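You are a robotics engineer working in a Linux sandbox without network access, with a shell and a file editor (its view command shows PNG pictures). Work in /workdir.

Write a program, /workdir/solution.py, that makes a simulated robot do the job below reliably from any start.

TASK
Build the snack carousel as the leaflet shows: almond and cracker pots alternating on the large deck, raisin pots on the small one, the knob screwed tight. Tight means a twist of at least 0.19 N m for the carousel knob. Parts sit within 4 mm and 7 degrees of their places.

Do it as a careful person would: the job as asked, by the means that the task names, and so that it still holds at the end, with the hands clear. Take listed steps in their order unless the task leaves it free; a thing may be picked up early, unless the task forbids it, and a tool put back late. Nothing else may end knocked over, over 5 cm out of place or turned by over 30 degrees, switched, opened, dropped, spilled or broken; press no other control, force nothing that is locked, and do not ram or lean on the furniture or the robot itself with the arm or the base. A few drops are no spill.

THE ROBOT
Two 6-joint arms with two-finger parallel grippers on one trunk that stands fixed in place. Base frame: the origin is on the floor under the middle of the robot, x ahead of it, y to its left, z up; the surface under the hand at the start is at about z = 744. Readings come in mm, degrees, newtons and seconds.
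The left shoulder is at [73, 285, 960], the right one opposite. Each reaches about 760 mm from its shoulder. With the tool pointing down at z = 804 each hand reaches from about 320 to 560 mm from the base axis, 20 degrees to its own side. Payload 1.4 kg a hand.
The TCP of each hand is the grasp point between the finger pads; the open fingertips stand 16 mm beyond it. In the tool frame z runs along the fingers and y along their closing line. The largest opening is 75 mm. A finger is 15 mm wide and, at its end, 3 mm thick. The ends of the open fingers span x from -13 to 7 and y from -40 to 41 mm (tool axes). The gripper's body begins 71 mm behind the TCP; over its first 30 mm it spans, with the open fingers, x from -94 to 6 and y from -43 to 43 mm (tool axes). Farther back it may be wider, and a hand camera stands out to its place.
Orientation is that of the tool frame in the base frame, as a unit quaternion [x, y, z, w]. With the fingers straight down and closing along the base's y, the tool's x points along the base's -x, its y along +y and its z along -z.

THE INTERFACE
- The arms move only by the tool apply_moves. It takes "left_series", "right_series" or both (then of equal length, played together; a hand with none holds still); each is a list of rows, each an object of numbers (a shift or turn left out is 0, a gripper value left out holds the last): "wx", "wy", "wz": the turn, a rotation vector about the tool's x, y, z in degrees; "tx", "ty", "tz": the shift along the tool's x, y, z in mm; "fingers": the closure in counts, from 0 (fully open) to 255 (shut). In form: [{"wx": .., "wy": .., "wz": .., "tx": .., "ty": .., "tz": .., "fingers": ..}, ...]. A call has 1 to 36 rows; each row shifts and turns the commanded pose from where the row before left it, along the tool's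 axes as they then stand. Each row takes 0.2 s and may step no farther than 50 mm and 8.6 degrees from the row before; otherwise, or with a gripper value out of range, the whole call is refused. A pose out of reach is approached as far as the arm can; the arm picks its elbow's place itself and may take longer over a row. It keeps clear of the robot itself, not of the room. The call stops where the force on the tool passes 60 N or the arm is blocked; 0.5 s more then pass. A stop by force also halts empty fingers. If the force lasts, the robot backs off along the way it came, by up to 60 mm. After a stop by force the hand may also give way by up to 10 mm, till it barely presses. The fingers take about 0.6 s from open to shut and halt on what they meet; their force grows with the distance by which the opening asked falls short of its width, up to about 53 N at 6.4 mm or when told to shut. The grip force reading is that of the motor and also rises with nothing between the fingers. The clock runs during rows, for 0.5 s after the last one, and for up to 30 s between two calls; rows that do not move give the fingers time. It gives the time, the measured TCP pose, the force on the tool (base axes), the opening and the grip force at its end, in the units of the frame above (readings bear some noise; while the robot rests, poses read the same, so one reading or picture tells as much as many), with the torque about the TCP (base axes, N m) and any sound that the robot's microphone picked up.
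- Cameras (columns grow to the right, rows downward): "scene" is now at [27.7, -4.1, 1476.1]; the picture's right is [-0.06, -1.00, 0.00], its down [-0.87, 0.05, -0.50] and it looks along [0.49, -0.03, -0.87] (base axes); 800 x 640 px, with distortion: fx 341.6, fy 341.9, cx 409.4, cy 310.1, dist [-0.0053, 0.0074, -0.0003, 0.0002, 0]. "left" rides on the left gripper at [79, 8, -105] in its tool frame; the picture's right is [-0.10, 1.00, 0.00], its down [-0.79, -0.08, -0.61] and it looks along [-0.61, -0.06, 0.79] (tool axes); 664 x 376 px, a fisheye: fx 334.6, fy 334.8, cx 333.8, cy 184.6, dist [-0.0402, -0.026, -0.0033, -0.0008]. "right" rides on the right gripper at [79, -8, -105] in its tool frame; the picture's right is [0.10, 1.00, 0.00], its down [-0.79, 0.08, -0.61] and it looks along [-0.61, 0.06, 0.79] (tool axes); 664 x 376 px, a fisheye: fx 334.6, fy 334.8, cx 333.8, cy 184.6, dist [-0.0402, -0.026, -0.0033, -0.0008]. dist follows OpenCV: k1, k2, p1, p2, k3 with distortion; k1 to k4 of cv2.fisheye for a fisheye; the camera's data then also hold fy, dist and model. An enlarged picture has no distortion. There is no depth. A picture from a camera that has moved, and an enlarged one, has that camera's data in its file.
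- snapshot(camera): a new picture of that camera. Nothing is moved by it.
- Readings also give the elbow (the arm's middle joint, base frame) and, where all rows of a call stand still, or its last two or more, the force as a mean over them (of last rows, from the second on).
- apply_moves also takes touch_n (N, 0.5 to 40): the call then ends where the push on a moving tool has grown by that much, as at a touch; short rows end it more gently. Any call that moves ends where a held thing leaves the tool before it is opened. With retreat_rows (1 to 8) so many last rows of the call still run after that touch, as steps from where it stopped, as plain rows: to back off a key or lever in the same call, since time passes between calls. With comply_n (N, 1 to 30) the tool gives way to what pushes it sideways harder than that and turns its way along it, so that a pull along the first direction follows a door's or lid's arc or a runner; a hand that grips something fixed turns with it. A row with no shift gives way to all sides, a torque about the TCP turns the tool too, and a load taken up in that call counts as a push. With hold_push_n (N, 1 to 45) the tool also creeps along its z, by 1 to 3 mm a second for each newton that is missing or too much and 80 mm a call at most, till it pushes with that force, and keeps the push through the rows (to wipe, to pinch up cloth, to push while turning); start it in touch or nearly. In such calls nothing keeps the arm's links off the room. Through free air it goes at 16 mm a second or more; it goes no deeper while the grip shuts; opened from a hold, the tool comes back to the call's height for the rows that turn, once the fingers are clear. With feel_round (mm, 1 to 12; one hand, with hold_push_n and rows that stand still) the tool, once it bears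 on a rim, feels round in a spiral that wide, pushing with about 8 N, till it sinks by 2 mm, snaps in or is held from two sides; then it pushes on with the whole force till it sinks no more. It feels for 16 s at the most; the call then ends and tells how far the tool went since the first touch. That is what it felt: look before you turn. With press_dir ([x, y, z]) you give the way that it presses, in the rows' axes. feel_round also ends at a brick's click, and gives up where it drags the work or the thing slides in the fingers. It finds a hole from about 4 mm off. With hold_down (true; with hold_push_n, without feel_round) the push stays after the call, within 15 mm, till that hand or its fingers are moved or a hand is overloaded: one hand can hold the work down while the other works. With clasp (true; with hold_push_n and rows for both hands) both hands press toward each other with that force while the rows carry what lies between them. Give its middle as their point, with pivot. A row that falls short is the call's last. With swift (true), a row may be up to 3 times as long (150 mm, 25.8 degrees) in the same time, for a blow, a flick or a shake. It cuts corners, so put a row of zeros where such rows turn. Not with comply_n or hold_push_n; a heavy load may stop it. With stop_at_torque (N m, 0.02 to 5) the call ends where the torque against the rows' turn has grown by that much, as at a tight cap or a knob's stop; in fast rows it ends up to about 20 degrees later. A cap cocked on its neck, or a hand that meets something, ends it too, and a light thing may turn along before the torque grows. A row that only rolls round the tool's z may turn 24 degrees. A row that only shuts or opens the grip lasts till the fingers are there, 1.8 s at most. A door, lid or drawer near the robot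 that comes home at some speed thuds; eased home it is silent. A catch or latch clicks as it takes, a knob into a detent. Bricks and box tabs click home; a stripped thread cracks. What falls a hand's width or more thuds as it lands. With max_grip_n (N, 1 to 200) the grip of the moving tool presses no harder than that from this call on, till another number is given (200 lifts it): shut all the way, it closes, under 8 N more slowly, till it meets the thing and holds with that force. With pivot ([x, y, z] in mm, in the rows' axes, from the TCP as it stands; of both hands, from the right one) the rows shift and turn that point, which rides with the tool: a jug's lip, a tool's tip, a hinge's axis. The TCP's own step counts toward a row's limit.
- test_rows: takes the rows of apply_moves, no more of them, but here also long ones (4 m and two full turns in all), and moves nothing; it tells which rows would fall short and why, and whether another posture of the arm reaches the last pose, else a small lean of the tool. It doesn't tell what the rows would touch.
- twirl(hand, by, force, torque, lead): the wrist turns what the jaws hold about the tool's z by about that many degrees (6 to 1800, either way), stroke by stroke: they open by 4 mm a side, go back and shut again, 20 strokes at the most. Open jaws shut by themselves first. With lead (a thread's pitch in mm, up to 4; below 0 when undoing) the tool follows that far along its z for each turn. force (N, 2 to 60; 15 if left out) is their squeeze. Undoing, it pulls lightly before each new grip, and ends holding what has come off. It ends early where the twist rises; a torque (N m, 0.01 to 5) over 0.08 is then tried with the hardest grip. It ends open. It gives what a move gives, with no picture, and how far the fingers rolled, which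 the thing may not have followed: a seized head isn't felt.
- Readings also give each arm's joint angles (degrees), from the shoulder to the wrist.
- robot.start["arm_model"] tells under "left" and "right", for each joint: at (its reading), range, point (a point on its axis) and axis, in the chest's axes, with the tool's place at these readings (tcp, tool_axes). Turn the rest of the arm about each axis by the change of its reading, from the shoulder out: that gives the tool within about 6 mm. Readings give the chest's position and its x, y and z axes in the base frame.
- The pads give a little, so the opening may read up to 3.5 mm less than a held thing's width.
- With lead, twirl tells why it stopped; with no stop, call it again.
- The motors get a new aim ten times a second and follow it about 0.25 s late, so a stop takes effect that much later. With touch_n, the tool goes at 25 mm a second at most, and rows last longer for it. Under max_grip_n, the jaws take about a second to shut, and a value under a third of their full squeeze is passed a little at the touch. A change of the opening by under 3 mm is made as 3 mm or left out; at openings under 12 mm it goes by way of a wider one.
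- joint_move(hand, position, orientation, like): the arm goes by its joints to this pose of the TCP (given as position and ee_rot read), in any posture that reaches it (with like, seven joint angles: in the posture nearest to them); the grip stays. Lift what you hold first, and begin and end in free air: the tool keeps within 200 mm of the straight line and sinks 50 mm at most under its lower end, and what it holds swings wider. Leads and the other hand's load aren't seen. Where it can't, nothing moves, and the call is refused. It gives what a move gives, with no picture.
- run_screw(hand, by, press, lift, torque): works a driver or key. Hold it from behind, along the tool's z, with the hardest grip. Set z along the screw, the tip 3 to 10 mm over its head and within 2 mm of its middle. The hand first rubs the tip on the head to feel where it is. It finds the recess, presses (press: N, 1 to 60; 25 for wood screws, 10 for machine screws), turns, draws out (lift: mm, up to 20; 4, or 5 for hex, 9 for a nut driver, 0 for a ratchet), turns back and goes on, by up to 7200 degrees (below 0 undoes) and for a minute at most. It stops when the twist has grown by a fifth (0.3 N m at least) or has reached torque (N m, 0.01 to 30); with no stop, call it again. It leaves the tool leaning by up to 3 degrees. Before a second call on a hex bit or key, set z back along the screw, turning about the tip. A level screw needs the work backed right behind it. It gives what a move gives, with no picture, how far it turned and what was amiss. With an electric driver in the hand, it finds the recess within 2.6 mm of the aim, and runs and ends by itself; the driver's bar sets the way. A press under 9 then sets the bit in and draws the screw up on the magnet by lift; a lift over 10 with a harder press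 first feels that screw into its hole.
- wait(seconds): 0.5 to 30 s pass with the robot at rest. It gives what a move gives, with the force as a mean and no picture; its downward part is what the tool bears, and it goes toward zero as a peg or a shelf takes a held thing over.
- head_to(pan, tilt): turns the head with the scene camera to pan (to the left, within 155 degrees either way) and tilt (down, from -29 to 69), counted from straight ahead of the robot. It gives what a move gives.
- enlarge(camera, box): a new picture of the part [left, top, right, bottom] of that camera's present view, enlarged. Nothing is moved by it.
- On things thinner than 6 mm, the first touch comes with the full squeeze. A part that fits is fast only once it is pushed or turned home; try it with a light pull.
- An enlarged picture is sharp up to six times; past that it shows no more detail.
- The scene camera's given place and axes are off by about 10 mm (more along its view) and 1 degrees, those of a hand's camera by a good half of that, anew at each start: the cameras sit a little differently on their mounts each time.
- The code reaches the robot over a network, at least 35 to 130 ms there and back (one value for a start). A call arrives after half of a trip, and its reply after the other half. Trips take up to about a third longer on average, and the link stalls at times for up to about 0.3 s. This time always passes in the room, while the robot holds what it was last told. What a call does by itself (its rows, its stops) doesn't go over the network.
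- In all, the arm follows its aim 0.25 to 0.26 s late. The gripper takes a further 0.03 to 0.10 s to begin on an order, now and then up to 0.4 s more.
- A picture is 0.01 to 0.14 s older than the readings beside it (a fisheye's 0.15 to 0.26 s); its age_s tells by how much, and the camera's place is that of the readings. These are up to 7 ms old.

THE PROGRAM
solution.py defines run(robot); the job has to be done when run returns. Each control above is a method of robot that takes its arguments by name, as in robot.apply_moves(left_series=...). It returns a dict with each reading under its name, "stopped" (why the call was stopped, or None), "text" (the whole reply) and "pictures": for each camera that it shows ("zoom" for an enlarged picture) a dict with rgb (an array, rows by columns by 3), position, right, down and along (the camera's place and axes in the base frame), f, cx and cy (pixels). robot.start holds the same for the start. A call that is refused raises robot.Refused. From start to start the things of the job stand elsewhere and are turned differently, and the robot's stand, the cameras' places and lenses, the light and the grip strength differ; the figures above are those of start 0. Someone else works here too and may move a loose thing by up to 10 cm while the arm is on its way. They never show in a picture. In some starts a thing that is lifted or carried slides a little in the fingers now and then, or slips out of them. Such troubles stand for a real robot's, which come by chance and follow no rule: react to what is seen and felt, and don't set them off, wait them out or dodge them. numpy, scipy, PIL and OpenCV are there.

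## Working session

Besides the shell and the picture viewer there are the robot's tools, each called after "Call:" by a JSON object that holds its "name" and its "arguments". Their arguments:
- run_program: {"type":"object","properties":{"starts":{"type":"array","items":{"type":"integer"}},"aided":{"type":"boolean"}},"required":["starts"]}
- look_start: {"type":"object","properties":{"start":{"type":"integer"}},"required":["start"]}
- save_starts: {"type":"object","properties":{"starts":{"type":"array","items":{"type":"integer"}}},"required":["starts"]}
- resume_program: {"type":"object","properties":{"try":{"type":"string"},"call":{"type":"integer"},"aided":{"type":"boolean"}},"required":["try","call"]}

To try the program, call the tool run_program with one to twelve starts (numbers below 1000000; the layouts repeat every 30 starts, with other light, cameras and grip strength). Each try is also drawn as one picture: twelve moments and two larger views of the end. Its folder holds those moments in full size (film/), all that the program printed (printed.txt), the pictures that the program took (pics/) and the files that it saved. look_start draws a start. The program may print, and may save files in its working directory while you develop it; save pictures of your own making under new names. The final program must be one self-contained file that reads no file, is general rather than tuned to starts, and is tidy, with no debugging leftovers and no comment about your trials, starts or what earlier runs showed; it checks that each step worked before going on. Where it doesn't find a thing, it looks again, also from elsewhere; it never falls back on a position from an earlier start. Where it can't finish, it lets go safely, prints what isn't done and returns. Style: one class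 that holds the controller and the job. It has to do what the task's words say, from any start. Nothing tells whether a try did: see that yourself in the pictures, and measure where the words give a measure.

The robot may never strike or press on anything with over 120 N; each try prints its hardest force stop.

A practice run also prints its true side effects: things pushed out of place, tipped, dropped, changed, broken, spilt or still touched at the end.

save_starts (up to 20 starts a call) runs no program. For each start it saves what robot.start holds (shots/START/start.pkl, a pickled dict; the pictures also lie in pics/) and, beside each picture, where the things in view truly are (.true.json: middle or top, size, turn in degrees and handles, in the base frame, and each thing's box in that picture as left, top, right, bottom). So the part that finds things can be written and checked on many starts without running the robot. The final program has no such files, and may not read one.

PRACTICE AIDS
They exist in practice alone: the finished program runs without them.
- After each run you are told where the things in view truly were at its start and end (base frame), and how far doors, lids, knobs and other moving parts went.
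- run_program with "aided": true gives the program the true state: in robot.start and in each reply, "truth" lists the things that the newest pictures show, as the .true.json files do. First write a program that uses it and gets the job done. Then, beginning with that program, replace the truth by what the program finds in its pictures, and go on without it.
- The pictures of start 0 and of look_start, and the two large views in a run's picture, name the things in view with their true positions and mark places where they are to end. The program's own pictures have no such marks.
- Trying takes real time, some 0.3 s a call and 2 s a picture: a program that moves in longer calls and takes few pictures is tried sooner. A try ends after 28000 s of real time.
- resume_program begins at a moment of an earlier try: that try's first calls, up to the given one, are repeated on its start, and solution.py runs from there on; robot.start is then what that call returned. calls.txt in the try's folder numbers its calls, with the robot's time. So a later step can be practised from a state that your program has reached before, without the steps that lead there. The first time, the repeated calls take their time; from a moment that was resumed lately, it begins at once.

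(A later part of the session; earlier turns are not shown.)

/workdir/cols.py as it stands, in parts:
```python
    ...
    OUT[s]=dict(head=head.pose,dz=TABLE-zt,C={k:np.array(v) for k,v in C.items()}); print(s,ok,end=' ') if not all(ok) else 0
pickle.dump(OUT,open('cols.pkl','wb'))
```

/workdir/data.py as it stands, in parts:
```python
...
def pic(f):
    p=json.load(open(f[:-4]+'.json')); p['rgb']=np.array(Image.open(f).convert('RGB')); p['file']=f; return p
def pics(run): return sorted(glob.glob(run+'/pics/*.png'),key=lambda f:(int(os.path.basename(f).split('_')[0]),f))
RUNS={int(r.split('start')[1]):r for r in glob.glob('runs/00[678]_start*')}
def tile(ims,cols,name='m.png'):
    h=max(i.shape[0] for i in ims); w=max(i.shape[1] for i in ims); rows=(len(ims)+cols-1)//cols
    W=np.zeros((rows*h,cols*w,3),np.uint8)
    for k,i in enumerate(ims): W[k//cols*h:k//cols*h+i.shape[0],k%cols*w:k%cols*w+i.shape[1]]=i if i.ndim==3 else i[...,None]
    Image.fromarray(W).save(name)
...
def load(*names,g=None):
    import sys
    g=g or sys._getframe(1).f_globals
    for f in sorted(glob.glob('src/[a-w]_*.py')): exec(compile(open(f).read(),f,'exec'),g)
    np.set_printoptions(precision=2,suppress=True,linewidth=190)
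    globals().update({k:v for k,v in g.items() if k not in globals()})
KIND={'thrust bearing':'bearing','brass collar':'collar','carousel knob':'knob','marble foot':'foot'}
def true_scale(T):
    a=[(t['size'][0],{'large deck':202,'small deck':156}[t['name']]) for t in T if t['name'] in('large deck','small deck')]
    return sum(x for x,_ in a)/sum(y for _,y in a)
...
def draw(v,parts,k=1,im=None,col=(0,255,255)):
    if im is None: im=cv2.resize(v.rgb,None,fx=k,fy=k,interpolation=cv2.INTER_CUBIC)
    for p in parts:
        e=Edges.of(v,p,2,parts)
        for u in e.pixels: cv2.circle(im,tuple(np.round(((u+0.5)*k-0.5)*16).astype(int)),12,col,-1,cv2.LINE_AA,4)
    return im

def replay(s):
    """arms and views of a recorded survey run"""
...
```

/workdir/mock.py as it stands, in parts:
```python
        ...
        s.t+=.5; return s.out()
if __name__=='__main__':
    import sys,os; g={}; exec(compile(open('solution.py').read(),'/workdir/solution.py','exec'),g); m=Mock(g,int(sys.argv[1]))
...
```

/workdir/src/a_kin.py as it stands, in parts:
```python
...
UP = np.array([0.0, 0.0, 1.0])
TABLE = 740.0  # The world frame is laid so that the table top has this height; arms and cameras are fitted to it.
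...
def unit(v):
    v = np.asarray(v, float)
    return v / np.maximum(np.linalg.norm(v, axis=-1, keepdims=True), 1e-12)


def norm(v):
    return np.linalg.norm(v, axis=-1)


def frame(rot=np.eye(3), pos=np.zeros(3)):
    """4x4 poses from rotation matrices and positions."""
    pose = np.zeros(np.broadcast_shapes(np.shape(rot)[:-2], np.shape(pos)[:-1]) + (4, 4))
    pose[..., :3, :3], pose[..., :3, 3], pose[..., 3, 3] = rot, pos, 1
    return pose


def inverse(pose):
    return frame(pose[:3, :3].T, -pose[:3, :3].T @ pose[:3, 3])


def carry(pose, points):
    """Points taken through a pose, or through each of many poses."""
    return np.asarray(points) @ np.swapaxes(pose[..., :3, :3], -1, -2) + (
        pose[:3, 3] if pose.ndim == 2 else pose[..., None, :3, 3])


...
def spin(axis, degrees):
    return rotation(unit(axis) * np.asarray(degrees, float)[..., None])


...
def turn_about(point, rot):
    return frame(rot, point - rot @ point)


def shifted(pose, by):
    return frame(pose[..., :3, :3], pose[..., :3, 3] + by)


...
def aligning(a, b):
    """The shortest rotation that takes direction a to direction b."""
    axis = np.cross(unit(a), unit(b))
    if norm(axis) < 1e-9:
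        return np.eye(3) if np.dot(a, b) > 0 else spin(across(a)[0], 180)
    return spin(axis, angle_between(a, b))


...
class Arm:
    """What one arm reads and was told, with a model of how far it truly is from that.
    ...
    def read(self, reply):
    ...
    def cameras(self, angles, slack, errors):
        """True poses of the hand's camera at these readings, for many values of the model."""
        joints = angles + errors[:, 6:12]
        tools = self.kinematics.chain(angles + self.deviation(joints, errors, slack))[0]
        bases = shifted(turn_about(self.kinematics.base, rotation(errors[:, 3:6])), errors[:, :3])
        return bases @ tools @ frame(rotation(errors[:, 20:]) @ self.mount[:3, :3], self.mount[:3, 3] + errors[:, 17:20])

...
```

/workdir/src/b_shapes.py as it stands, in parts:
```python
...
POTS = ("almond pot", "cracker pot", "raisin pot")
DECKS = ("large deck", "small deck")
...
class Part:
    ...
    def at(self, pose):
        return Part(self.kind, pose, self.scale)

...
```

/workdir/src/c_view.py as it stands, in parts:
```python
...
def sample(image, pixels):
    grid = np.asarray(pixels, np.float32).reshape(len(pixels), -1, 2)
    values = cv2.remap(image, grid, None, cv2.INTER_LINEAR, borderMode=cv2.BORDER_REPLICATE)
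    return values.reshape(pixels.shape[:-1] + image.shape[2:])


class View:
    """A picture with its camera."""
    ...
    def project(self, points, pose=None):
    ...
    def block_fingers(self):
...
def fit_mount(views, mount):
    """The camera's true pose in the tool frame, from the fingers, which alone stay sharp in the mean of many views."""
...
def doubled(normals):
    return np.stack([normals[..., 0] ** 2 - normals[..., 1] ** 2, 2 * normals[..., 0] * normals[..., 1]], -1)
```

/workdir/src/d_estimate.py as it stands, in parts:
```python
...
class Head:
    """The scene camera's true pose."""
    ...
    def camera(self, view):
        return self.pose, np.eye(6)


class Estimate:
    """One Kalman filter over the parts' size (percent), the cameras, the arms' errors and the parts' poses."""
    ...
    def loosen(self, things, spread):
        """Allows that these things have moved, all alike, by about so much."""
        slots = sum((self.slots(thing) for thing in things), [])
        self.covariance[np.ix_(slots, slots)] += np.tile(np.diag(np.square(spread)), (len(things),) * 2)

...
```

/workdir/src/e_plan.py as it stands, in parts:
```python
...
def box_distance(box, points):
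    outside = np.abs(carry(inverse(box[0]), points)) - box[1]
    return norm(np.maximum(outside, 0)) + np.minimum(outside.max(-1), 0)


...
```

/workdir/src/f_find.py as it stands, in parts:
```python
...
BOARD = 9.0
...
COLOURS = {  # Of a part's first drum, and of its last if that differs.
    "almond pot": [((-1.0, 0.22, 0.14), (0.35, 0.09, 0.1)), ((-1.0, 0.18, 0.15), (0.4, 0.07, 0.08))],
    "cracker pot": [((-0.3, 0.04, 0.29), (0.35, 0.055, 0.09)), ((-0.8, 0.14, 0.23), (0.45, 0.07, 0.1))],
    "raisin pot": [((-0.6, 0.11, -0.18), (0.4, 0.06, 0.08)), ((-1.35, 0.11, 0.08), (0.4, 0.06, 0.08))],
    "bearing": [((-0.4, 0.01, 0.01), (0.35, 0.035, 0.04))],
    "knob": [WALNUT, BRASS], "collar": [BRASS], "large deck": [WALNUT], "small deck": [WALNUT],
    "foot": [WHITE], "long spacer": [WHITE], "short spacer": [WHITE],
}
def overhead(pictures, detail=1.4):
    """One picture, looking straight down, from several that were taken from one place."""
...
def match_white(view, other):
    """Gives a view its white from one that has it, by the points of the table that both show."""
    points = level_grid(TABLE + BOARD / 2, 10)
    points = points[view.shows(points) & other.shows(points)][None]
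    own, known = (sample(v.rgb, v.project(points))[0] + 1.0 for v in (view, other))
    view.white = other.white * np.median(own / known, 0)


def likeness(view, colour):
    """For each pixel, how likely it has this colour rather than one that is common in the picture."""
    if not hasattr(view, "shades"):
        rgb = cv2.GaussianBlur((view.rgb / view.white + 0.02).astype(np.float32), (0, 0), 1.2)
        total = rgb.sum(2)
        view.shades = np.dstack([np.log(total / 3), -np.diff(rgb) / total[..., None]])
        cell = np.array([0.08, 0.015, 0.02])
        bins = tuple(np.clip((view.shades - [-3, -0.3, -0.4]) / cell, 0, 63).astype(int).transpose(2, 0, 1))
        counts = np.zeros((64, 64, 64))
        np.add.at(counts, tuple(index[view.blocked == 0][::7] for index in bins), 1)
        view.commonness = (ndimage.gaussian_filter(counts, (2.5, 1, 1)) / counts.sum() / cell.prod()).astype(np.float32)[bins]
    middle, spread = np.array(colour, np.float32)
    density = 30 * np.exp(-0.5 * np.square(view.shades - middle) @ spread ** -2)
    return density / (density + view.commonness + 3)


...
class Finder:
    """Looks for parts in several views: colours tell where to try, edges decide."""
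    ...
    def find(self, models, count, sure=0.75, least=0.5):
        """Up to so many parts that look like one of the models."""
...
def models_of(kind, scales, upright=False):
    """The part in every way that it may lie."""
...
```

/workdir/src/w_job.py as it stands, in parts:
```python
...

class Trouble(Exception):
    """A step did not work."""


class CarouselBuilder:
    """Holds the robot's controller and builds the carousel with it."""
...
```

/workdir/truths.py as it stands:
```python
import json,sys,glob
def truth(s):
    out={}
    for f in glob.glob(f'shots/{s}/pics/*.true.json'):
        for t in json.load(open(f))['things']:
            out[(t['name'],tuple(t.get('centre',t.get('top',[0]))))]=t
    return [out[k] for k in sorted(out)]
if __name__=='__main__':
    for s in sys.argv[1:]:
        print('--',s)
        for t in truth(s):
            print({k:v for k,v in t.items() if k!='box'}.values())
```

View /workdir/m.png

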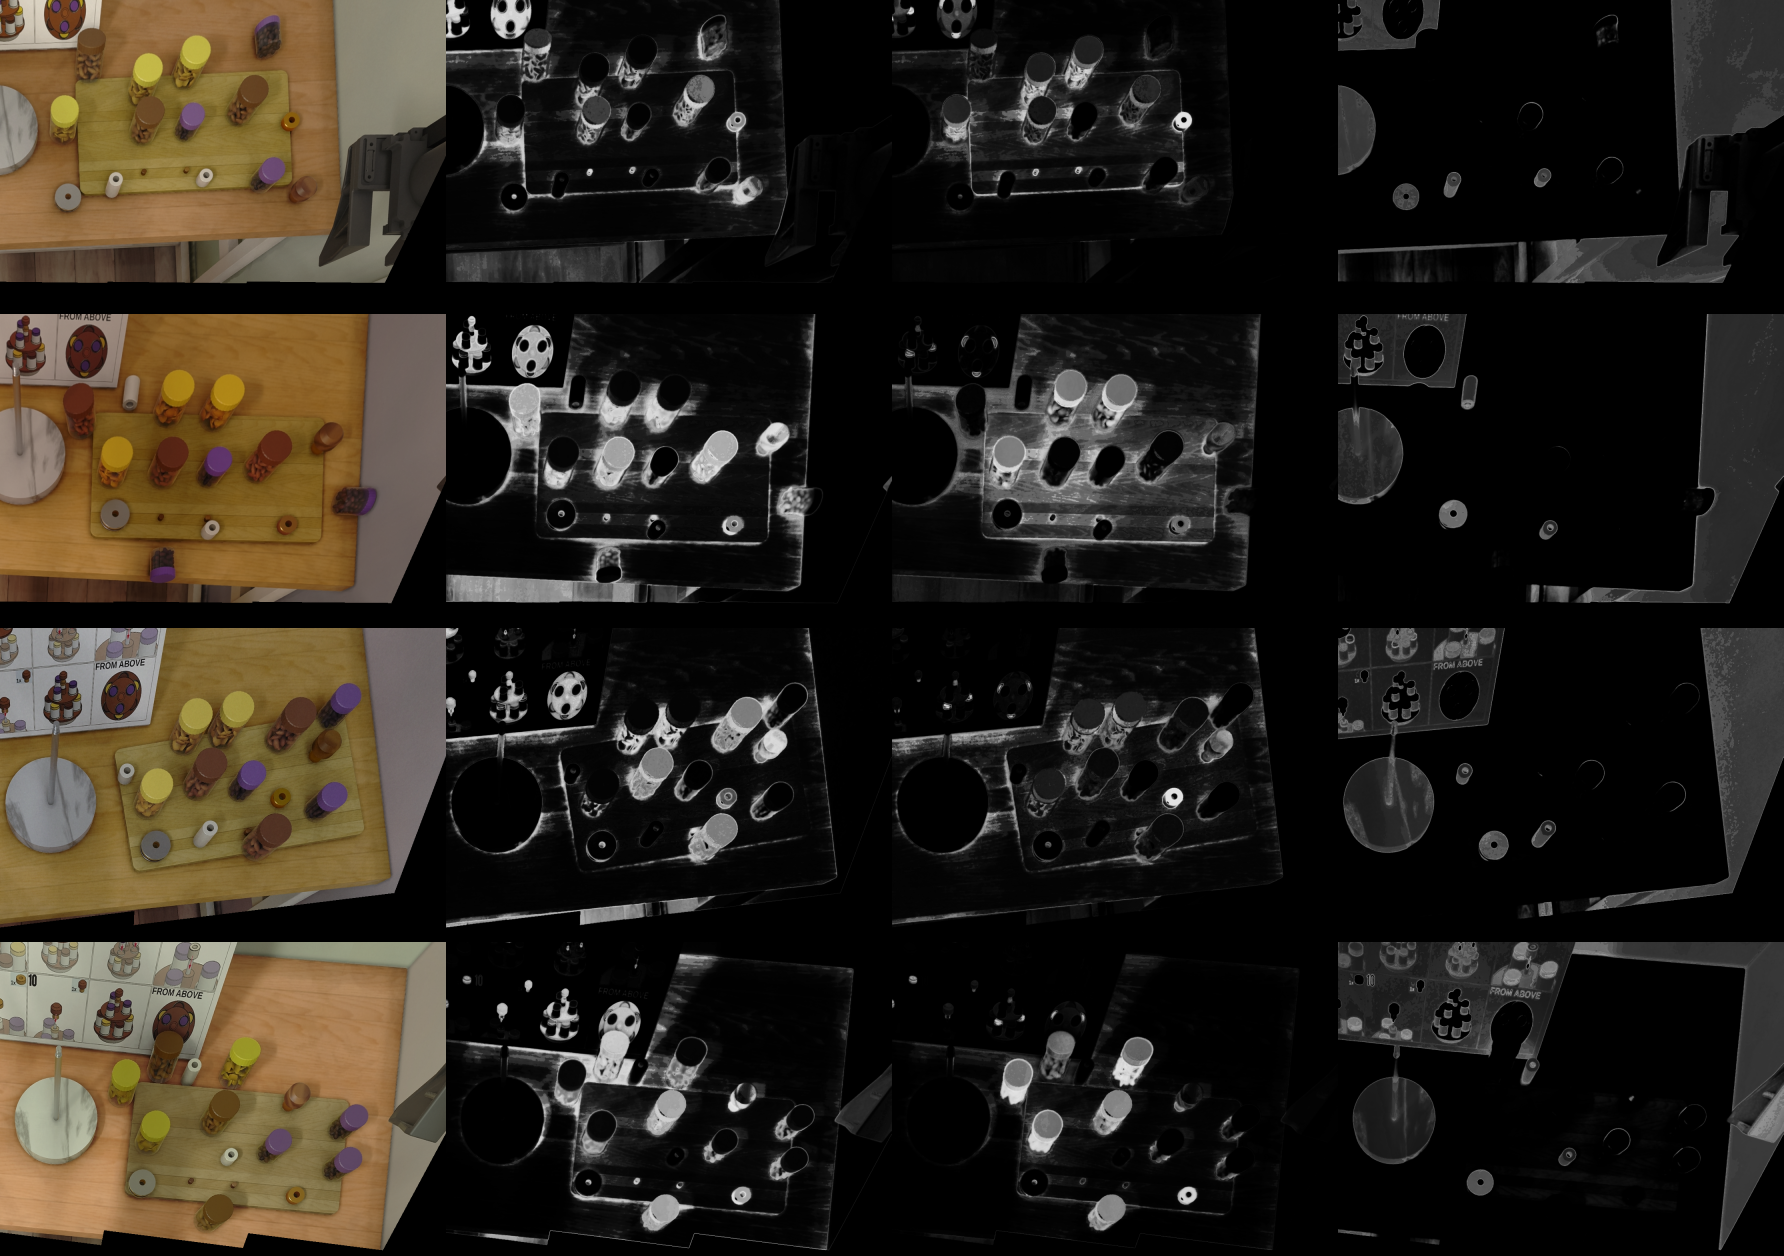

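```bash
cd /workdir && cat > src/g_room.py <<'E'
class Furniture:
    """The table's frame (at the foot, x toward the back), and where its edge, the wall, leaflet and board are in it."""

    LEAFLET_LEAN = 33

    def __init__(self, view, foot):
        self.view, self.origin = view, foot.pose[:3, 3]
        rgb = cv2.GaussianBlur((view.rgb / view.white).astype(np.float32), (0, 0), 1.5)
        paper, warmth = rgb.min(2), (rgb[..., 0] - rgb[..., 2]) / (rgb.sum(2) + 0.1)
        _, self.leaflet, self.turn = max((*self.step(paper, turn, range(85, 220), range(-170, 170, 4)), turn)
                                         for turn in np.arange(-16, 16, 0.5))
        strip = np.arange(2, 9) + self.leaflet
        ends = [side * self.step(paper, self.turn + 90 * side, range(-300, -130), -side * strip)[1] for side in (1, -1)]
        self.wall = self.step(warmth, self.turn + 90, range(-720, -470), range(-240, 160, 4))[1]
        self.pose = frame(spin(UP, self.turn), self.origin)
        self.ends = ends
        self.board = self.find_board(foot.scale)

    def sheet(self, image, turn, xs, ys, height=0):
        """The picture's values on a grid that is turned about the foot."""
        points = np.stack(np.broadcast_arrays(np.array(xs)[:, None], np.array(ys), height), -1)
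        return sample(image, self.view.project(carry(frame(spin(UP, turn), self.origin), points)))

    def step(self, image, turn, xs, ys):
        """The largest rise along x, and its place."""
        values = self.sheet(image, turn, xs, ys)
        rises = np.median(values[6:] - values[:-6], 1)
        return rises.max(), xs[rises.argmax() + 3]

    def find_board(self, scale, size=(210, 390)):
        half = np.array([*size, 2 * BOARD]) * scale / 2
        xs, ys = np.arange(-260, 260, 2), np.arange(-640, -20, 2)
        kernels = np.zeros((2, *half[:2].round().astype(int) + 1), np.float32)
        kernels[0, [0, -1]], kernels[1, :, [0, -1]] = 1, -1
        grain = cv2.GaussianBlur(self.view.grain, (0, 0), 2)
        best = []
        for turn in self.turn + np.arange(-12, 12, 0.5):
            normal = np.diff(self.view.project([self.origin, self.origin + spin(UP, turn)[:, 0]]), axis=0)[0]
            match = cv2.filter2D(self.sheet(grain, turn, xs, ys, half[2]) @ doubled(unit(normal)), -1, kernels.sum(0), borderType=cv2.BORDER_CONSTANT)
            i, j = np.unravel_index(match.argmax(), match.shape)
            best.append((match.max(), turn, xs[i], ys[j]))
        self.b = max(best)
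        _, turn, x, y = max(best)
        return frame(spin(UP, turn), self.origin) @ frame(pos=[x, y, 0]), half


E
cat > t2.py <<'E'
from data import *; load(); import time,sys
ims=[]; C=pickle.load(open('cols.pkl','rb')); O={}
for s in sorted(RUNS):
    v=overhead([pic(f) for f in pics(RUNS[s])[4:8]]); v0=View(pic(pics(RUNS[s])[4])); v.pose=C[s]['head']@inverse(v0.pose)@v.pose; sc=true_scale(truth(s))
    foot=Finder([v],[],lambda p:np.abs(p[...,1])<300).find(models_of('foot',[sc]),1,sure=.5,least=0)[0]; U=Furniture(v,foot); O[s]=foot.pose
    print(s,'%.2f'%sc,U.turn,U.leaflet,U.ends,U.ends[1]-U.ends[0],U.wall,np.array(U.b)-[0,U.turn,0,0])
    b=U.board[0]; g=np.mgrid[135:-135:-1,225:-225:-1,9:10].transpose(1,2,3,0)[:,:,0]*sc; im=np.clip(sample(v.rgb,v.project(carry(b,g))),0,255).astype(np.uint8)
    im[[30,240],30:421:6]=im[30:241:6,[30,420]]=(0,0,255); ims.append(im)
tile(ims,4); pickle.dump(O,open('feet.pkl','wb'))
E
python3 t2.py
```

```text
0 0.95 5.0 136 [-160, 228] 388 -601 [ 282.5   -1.   -18.  -324. ]
1 1.01 -4.0 144 [-213, 212] 425 -600 [ 266.61   -0.5   -14.   -326.  ]
2 0.96 2.0 137 [-169, 255] 424 -594 [ 340.54   -2.5     0.   -338.  ]
3 0.95 1.5 147 [-146, 243] 389 -600 [ 283.58    1.    -18.   -324.  ]
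4 0.99 -5.0 139 [-199, 236] 435 -599 [ 248.41    1.    -18.   -324.  ]
5 1.03 -6.0 138 [-227, 197] 424 -599 [ 282.31   -0.5   -18.   -324.  ]
6 0.95 -1.5 144 [-212, 212] 424 -599 [ 324.55    0.    -18.   -324.  ]
7 0.97 2.5 147 [-251, 172] 423 -598 [ 273.09    2.5   -20.   -328.  ]
8 0.96 -1.5 146 [-220, 203] 423 -598 [ 334.98    3.    -22.   -312.  ]
9 1.06 3.5 143 [-211, 213] 424 -599 [ 279.97    0.5   -18.   -324.  ]
10 0.96 1.0 132 [-214, 211] 425 -600 [ 308.77   -1.    -10.   -320.  ]
11 1.02 -6.5 138 [-183, 242] 425 -600 [ 296.56    2.    -26.   -336.  ]
12 1.00 -3.5 137 [-136, 250] 386 -597 [ 309.97    2.    -16.   -324.  ]
13 1.03 -1.5 135 [-166, 259] 425 -602 [ 331.17    0.5   -26.   -326.  ]
14 0.98 2.0 141 [-164, 262] 426 -603 [ 314.88   -1.    -16.   -324.  ]
15 0.95 1.5 144 [-213, 211] 424 -599 [ 265.66   -3.5   -12.   -334.  ]
16 1.01 4.5 143 [-213, 212] 425 -601 [ 296.15    0.    -18.   -324.  ]
18 0.97 8.0 144 [-163, 261] 424 -599 [ 284.24   -5.     22.   -332.  ]
19 1.07 5.5 138 [-196, 228] 424 -599 [ 311.1    4.5  -32.  -336. ]
20 1.08 1.5 144 [-160, 212] 372 -601 [ 333.85    0.    -20.   -324.  ]
21 0.97 -7.0 144 [-242, 183] 425 -601 [ 321.94    1.5   -18.   -324.  ]
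22 1.06 1.0 143 [-213, 211] 424 -600 [ 279.9   -0.5  -16.  -326. ]
23 0.99 5.5 139 [-223, 202] 425 -605 [ 342.48   -3.    -16.   -324.  ]
24 0.97 5.0 129 [-134, 226] 360 -600 [ 247.28    0.5   -32.   -348.  ]
25 0.96 -4.5 137 [-204, 220] 424 -600 [ 288.87   -0.5   -16.   -326.  ]
26 1.02 5.5 141 [-204, 220] 424 -599 [ 290.17    0.    -18.   -324.  ]
27 0.96 -3.0 146 [-227, 197] 424 -597 [ 373.69    1.5   -18.   -324.  ]
29 1.03 -5.0 137 [-203, 197] 400 -537 [ 239.4   -1.   -18.  -324. ]
```

View /workdir/m.png

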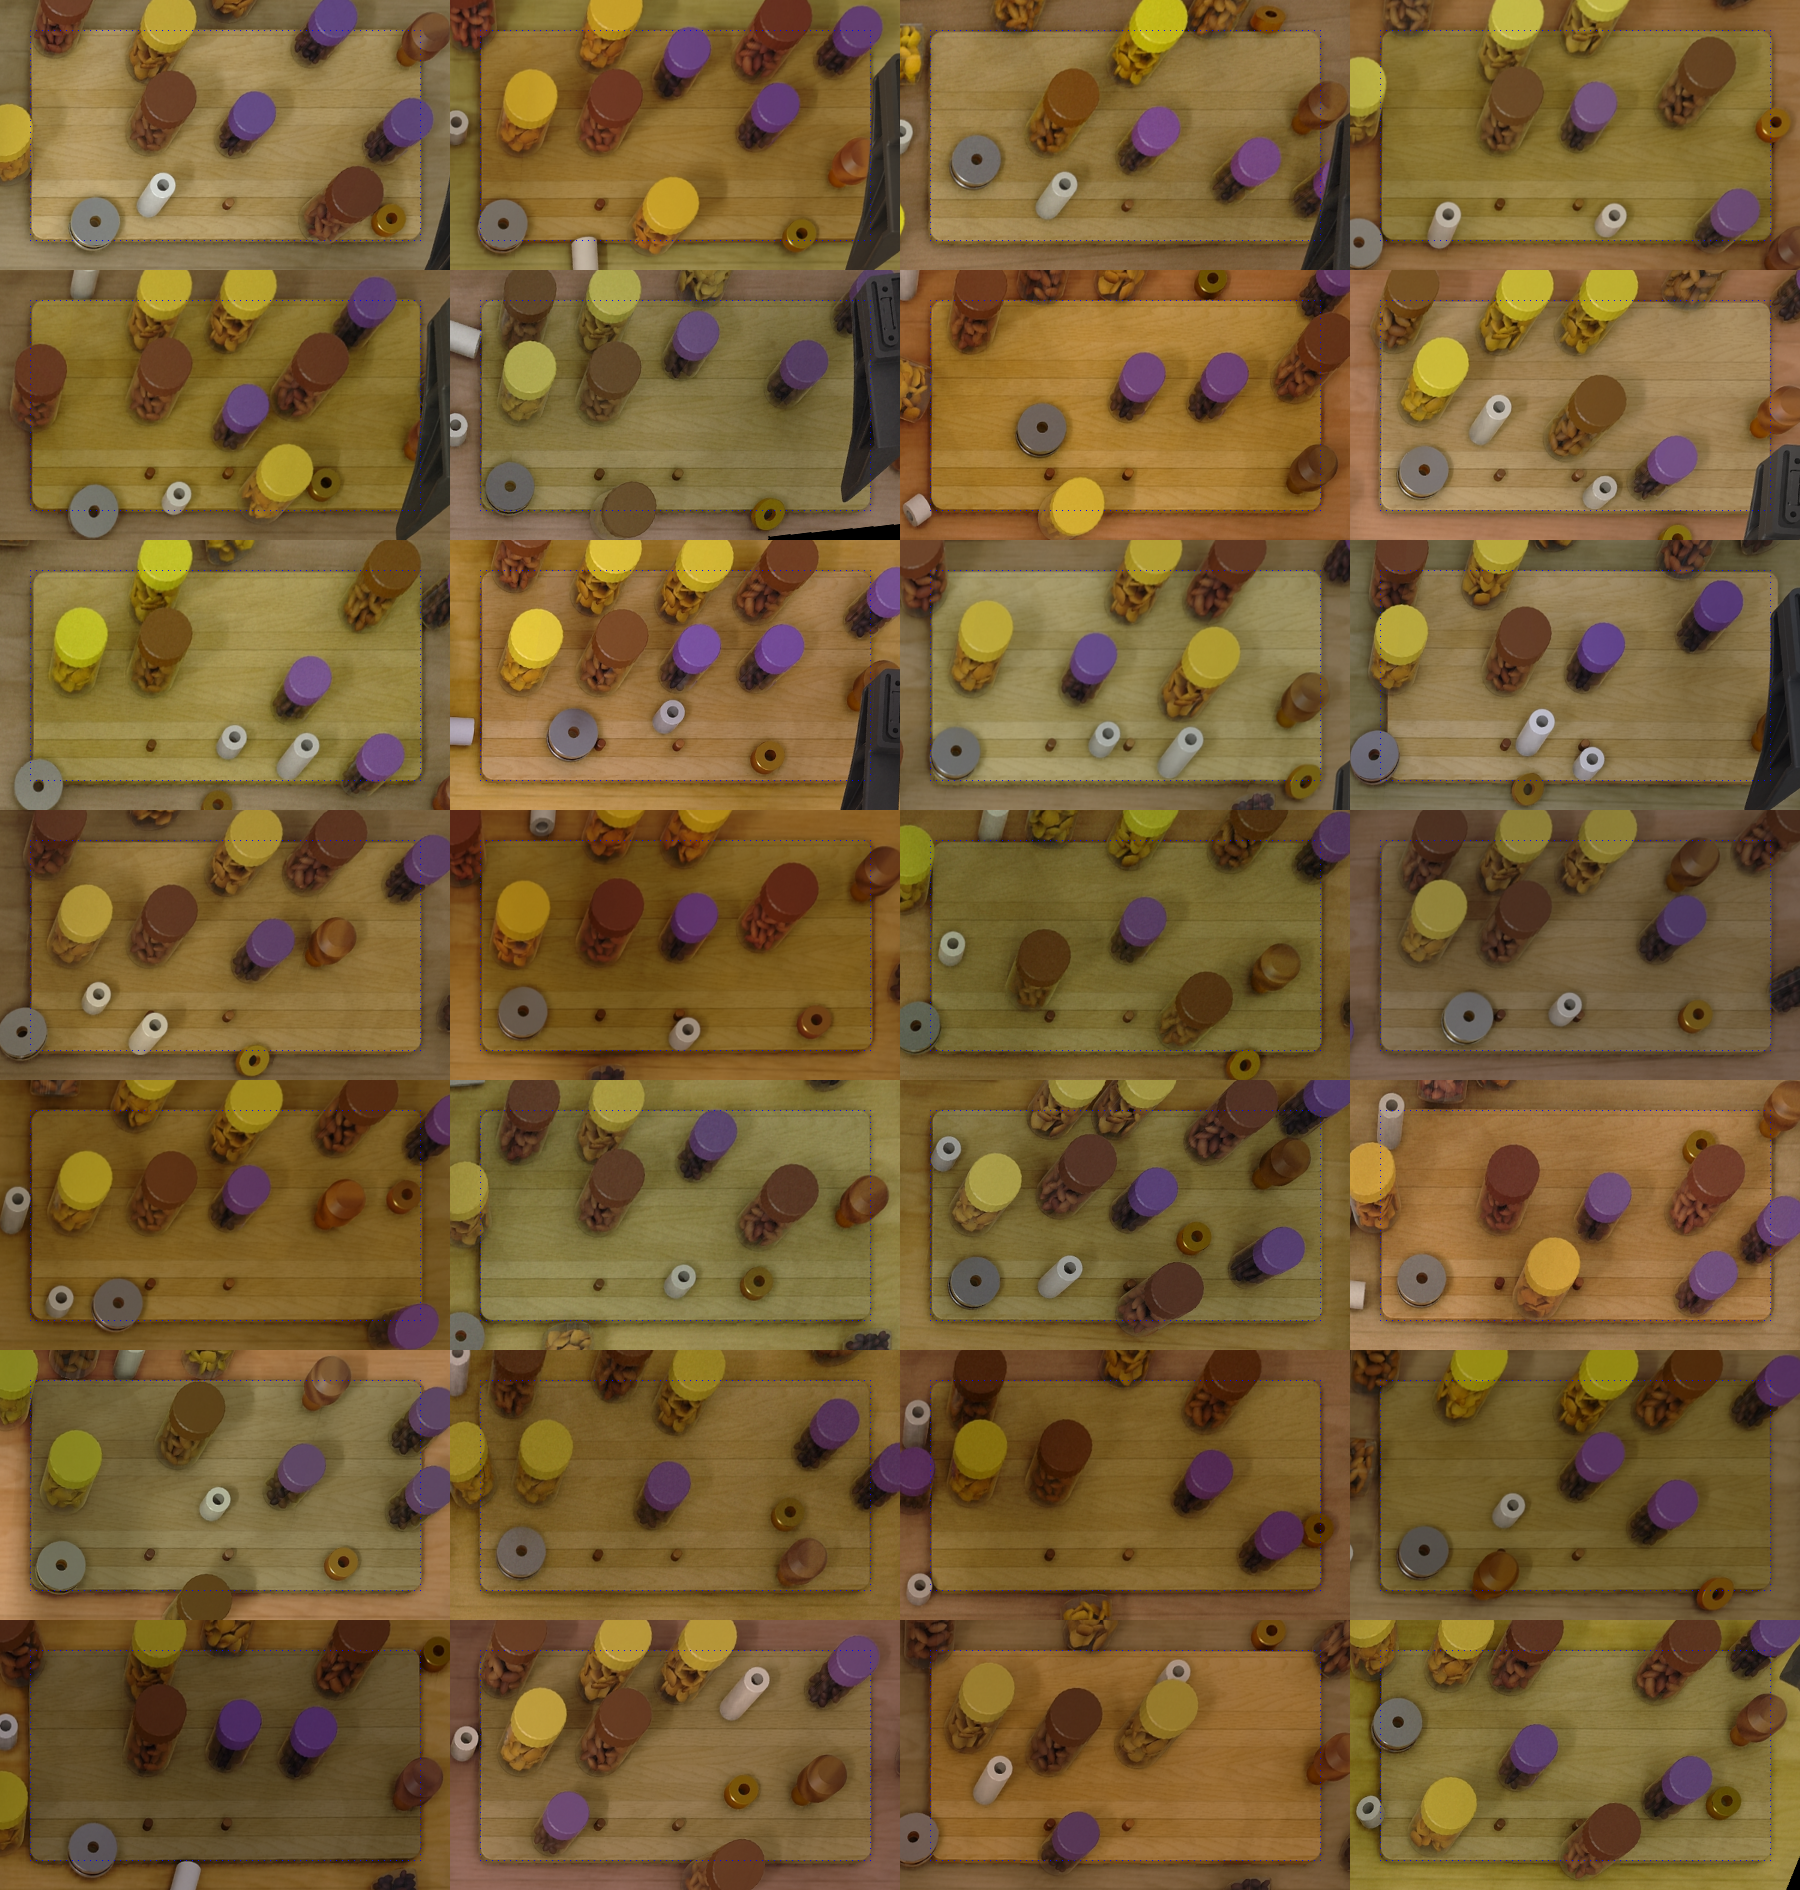

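```bash
cd /workdir
cat > src/g_room.py <<'E'
class Furniture:
    """The table's frame (at the foot, x toward the back), with the wall, the leaflet and the parts' board as boxes."""

    LEAFLET, LEAFLET_LEAN = (424, 300), 33
    BOARD_SIZE, PEGS = (210, 390), [(-70, 76, BOARD), (-70, -2, BOARD)]

    def __init__(self, view, foot):
        self.view, self.origin = view, foot.pose[:3, 3]
        rgb = cv2.GaussianBlur((view.rgb / view.white).astype(np.float32), (0, 0), 1.5)
        paper, warmth = rgb.min(2), (rgb[..., 0] - rgb[..., 2]) / (rgb.sum(2) + 0.1)
        turns, xs = np.arange(-16, 16, 0.5), np.arange(85, 220)
        rises = np.array([self.rises(paper, turn, xs, np.arange(-170, 170, 4)) for turn in turns])
        turn, back = turns[rises.max(1).argmax()], xs[rises.max(0).argmax()]
        (width, height), ys, margin = self.LEAFLET, np.arange(-120, 120), -back - np.arange(2, 12)
        right, left = (self.rises(paper, turn + 90, ys + end * width / 2, margin) for end in (-1, 1))
        walls = np.arange(-700, -555)
        self.wall = walls[self.rises(warmth, turn + 90, walls, np.arange(-260, 200, 4)).argmax()]
        self.pose = frame(spin(UP, turn), self.origin)
        leaflet = self.pose @ frame(spin([0, 1, 0], self.LEAFLET_LEAN), [back, ys[np.argmax(right - left)], 0])
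        self.board = self.find_board(turn, np.array([*self.BOARD_SIZE, 2 * BOARD]) * foot.scale / 2)
        self.pegs = [(self.board[0] @ frame(pos=np.multiply(peg, foot.scale)), np.array([4, 4, 8])) for peg in self.PEGS]
        self.boxes = [(leaflet @ frame(pos=[40, 0, height / 2]), np.array([40, width / 2, height / 2])),
                      (self.pose @ frame(pos=[0, self.wall - 200, 0]), np.array([900, 200, 900])),
                      (self.pose @ frame(pos=[500, 0, 0]), np.array([200, 900, 900]))]

    def sheet(self, image, turn, xs, ys, height=0):
        """The picture's values on a grid that is turned about the foot."""
        points = np.stack(np.broadcast_arrays(xs[:, None], ys, height), -1)
        return sample(image, self.view.project(carry(frame(spin(UP, turn), self.origin), points)))

    def rises(self, image, turn, xs, ys):
        return np.mean(self.sheet(image, turn, xs + 3, ys) - self.sheet(image, turn, xs - 3, ys), 1)

    def find_board(self, table_turn, half):
        xs, ys = np.arange(-260, 260, 2), np.arange(-640, -20, 2)
        border = np.zeros(half[:2].round().astype(int) + 1)
        border[[0, -1]], border[:, [0, -1]] = 1, -1
        grain, best = cv2.GaussianBlur(self.view.grain, (0, 0), 2), []
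        for turn in table_turn + np.arange(-12, 12, 0.5):
            normal = self.view.project(self.origin + spin(UP, turn)[:, 0]) - self.view.project(self.origin)
            crosswise = self.sheet(grain, turn, xs, ys, half[2]) @ doubled(unit(normal))
            match = cv2.filter2D(crosswise, -1, border, borderType=cv2.BORDER_CONSTANT)
            best.append((match.max(), turn, xs[match.max(1).argmax()], ys[match.max(0).argmax()]))
        _, turn, x, y = max(best)
        return frame(spin(UP, turn), self.origin) @ frame(pos=[x, y, 0]), half

    def holds(self, points):
        """Which points lie over the table and clear of what stands on it."""
        over = carry(inverse(self.pose), points)[..., 0] > -230
        return over & np.all([box_distance(box, points) > 0 for box in self.boxes], 0)

    def level(self, point):
        return TABLE + self.board[1][2] * (box_distance(self.board, np.append(point[:2], TABLE)) < 0)


COUNTS = {"large deck": 1, "small deck": 1, "raisin pot": 3, "cracker pot": 3, "almond pot": 3,
          "bearing": 1, "long spacer": 1, "short spacer": 1, "knob": 1, "collar": 1}


class Trouble(Exception):
    """A step did not work."""


class Scene:
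    """What is known of the table: the parts, the furniture, and the filter that ties them to arms and cameras."""

    def __init__(self, view):
        self.head = view.carrier = Head(view.pose)
        finder = Finder([view], [], lambda points: np.abs(points[..., 1]) < 300)
        self.stack, self.pots = finder.find(models_of("foot", np.arange(0.86, 1.18, 0.02)), 1, 0.55, 0.45), []
        if not self.stack:
            raise Trouble("the foot is not in sight")
        self.foot, = self.stack
        self.estimate, self.furniture = Estimate(self.foot.scale), Furniture(view, self.foot)
        finder.allowed = self.furniture.holds
        self.loose = [deck for kind in DECKS for deck in finder.find(models_of(kind, [self.scale]), 1, 0.65, 0.5)]
        self.loose += [pot for kind in POTS[::-1] for pot in finder.find(models_of(kind, [self.scale], True), 3, 0.85, 0.85)]
        self.restart([], [view])

    @property
    def scale(self):
        return self.estimate.scale

    @property
    def parts(self):
        return [*self.stack, *self.pots, *self.loose]

    def enter(self, part, shift):
        """Takes a loose part into the filter; one that stands flat on table or board is held to that."""
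        level = TABLE + BOARD * self.scale if part.kind in DECKS else self.furniture.level(part.middle)
        if part.tilt < 5 and abs(part.pose[2, 3] - level) < 11:
            pose = turn_about(part.top, aligning(part.axis, UP)) @ part.pose
            sight = part.top - self.head.pose[:3, 3]
            part.pose = shifted(pose, sight * (level - pose[2, 3]) / sight[2])
            self.estimate.enter(part, [shift, shift, 0.1, 0, 0, 5 * (part.kind in DECKS)])
        else:
            self.estimate.enter(part, [shift, shift, 3, 4, 4, 4])

    def restart(self, arms, views):
        """Goes through the views afresh, beginning from what is now believed."""
        self.estimate.enter(self.estimate, [4])
        self.estimate.enter(self.head, Head.SPREAD)
        for arm in arms:
            self.estimate.enter(arm, Arm.SPREAD)
        for part in self.parts:
            self.enter(part, 40)
        return [self.observe(view, reaches=(5, 3, 2, 2)) for view in views]

    def observe(self, view, **options):
        arm, hiding = view.carrier, self.parts
        if arm is not self.head:
            self.estimate.loosen([arm], Arm.WANDER)
            hiding += [arm.held.at(arm.tool @ arm.held.pose)] if arm.held else []
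        return self.estimate.observe(view, self.parts, hiding, **options)

    def missing(self):
        return {kind: lack for kind, count in COUNTS.items() if (lack := count - sum(part.kind == kind for part in self.parts))}

    def search(self, views):
        """Looks for the missing parts in these views, of which the first is from overhead."""
        for view in views[1:]:
            match_white(view, views[0])
        finder = Finder(views, self.parts, self.furniture.holds)
        for kind, count in self.missing().items():
            for part in finder.find(models_of(kind, [self.scale]), count, 0.75, 0.5):
                self.loose.append(part)
                self.enter(part, 2)
            self.log.append((kind, [(round(p.rating, 2), round(p.tilt)) for p in finder.doubtful]))
    log = []


E
python3 - <<'E'
s=open('/workdir/src/w_job.py').read()
s=s.replace('''class Trouble(Exception):
    """A step did not work."""


''','')
open('/workdir/src/w_job.py','w').write(s)
s=open('/workdir/src/f_find.py').read()
s=s.replace("density = 30 *","density = 80 *").replace("view.commonness + 3)","view.commonness + 6)")
open('/workdir/src/f_find.py','w').write(s)
E
cat > findtest.py <<'E'
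from data import *; load(); import time,sys
cv2.setNumThreads(1)
def check(S,s):
    T=[t for t in truth(s) if KIND.get(t['name'],t['name']) in COUNTS]; out=[]
    near=lambda t,d=0:min([p for p in S.loose if p.kind==KIND.get(t['name'],t['name'])],key=lambda p:norm(p.middle-d-t['centre']),default=None)
    d=np.median([near(t).middle-t['centre'] for t in T if near(t) and t['centre'][1]<50],0)
    for t in T:
        p=near(t,d)
        if p is None: out.append('MISSING %s %d'%(t['name'],t['tilt'])); continue
        e=norm(p.middle-d-t['centre']); dt=abs(p.tilt-t['tilt'])
        if e>(20 if p.kind in DECKS else 7) or dt>4: out.append('%s e%.0f tilt %d/%d r%.2f'%(p.kind,e,p.tilt,t['tilt'],p.rating))
    return out
def go(s,verbose):
    t=time.time(); A,V=replay(s); v=overhead([pic(f) for f in pics(RUNS[s])[4:8]]); S=Scene(v); S.log=[]; n=len(S.loose); ok=''
    U={h:[u for u in V if u.name==h and u.fisheye][:6] for h in A}; good=[]
    for h in('right','left'):
        A[h].mount=fit_mount(U[h],A[h].mount)[0]; S.estimate.enter(A[h],Arm.SPREAD)
        for u in U[h]:
            u.block_fingers(); k=S.observe(u,reaches=(5,3,2,2),search=True); ok+='-+'[k]; good+=[u]*k
    for u in [v]+good: u.pose=u.carrier.camera(u)[0]
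    S.furniture=Furniture(v,S.foot); t1=time.time(); S.search([v]+good); t1=time.time()-t1
    ok+=' '+''.join('-+'[k] for k in S.restart(A.values(),[v]+good))
    print(s,n,ok,'%.3f'%(S.scale/true_scale(truth(s))),'%.0fs %.0fs'%(time.time()-t,t1),'min',min((round(float(p.rating),2),p.kind) for p in S.loose),check(S,s),flush=True)
    if verbose:
        for l in S.log: print('    ',l[0],' '.join('%.2f/%d'%x for x in l[1]))
        for u in [v]+good: u.pose=u.carrier.camera(u)[0]
        v.rgb=np.clip(v.rgb,0,255).astype(np.uint8); tile([draw(v,S.parts,.72)[:,-996:]]+[draw(u,S.parts,1.5) for u in U['right'][:5]],2)
if __name__=='__main__':
    if len(sys.argv)==2: go(int(sys.argv[1]),1)
    else:
        import multiprocessing as mp
        mp.Pool(2).starmap(go,[(int(s),0) for s in sys.argv[1:] or sorted(RUNS)],1)
E
export OMP_NUM_THREADS=1 OPENBLAS_NUM_THREADS=1; python3 findtest.py 20
```

```text
20 8 ++++++++ +++++++++ 0.997 22s 15s min (0.65, 'cracker pot') ['almond pot e40 tilt 89/40 r0.89', 'knob e16 tilt 0/0 r0.94', 'cracker pot e10 tilt 0/11 r0.87', 'cracker pot e3 tilt 94/90 r0.65']
     cracker pot 0.65/94 0.27/67 1.12/12 0.50/176 0.27/41 0.42/90 0.56/96 0.89/8 0.59/15 0.56/173 0.30/178 0.59/96
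     almond pot 1.02/0 0.56/70 0.57/42 0.84/16 0.89/90
     bearing 0.98/0
     long spacer 0.45/87 0.51/84 0.89/0
     short spacer 0.78/89
     knob 0.54/41 0.64/43 0.94/0
     collar 1.02/0
```

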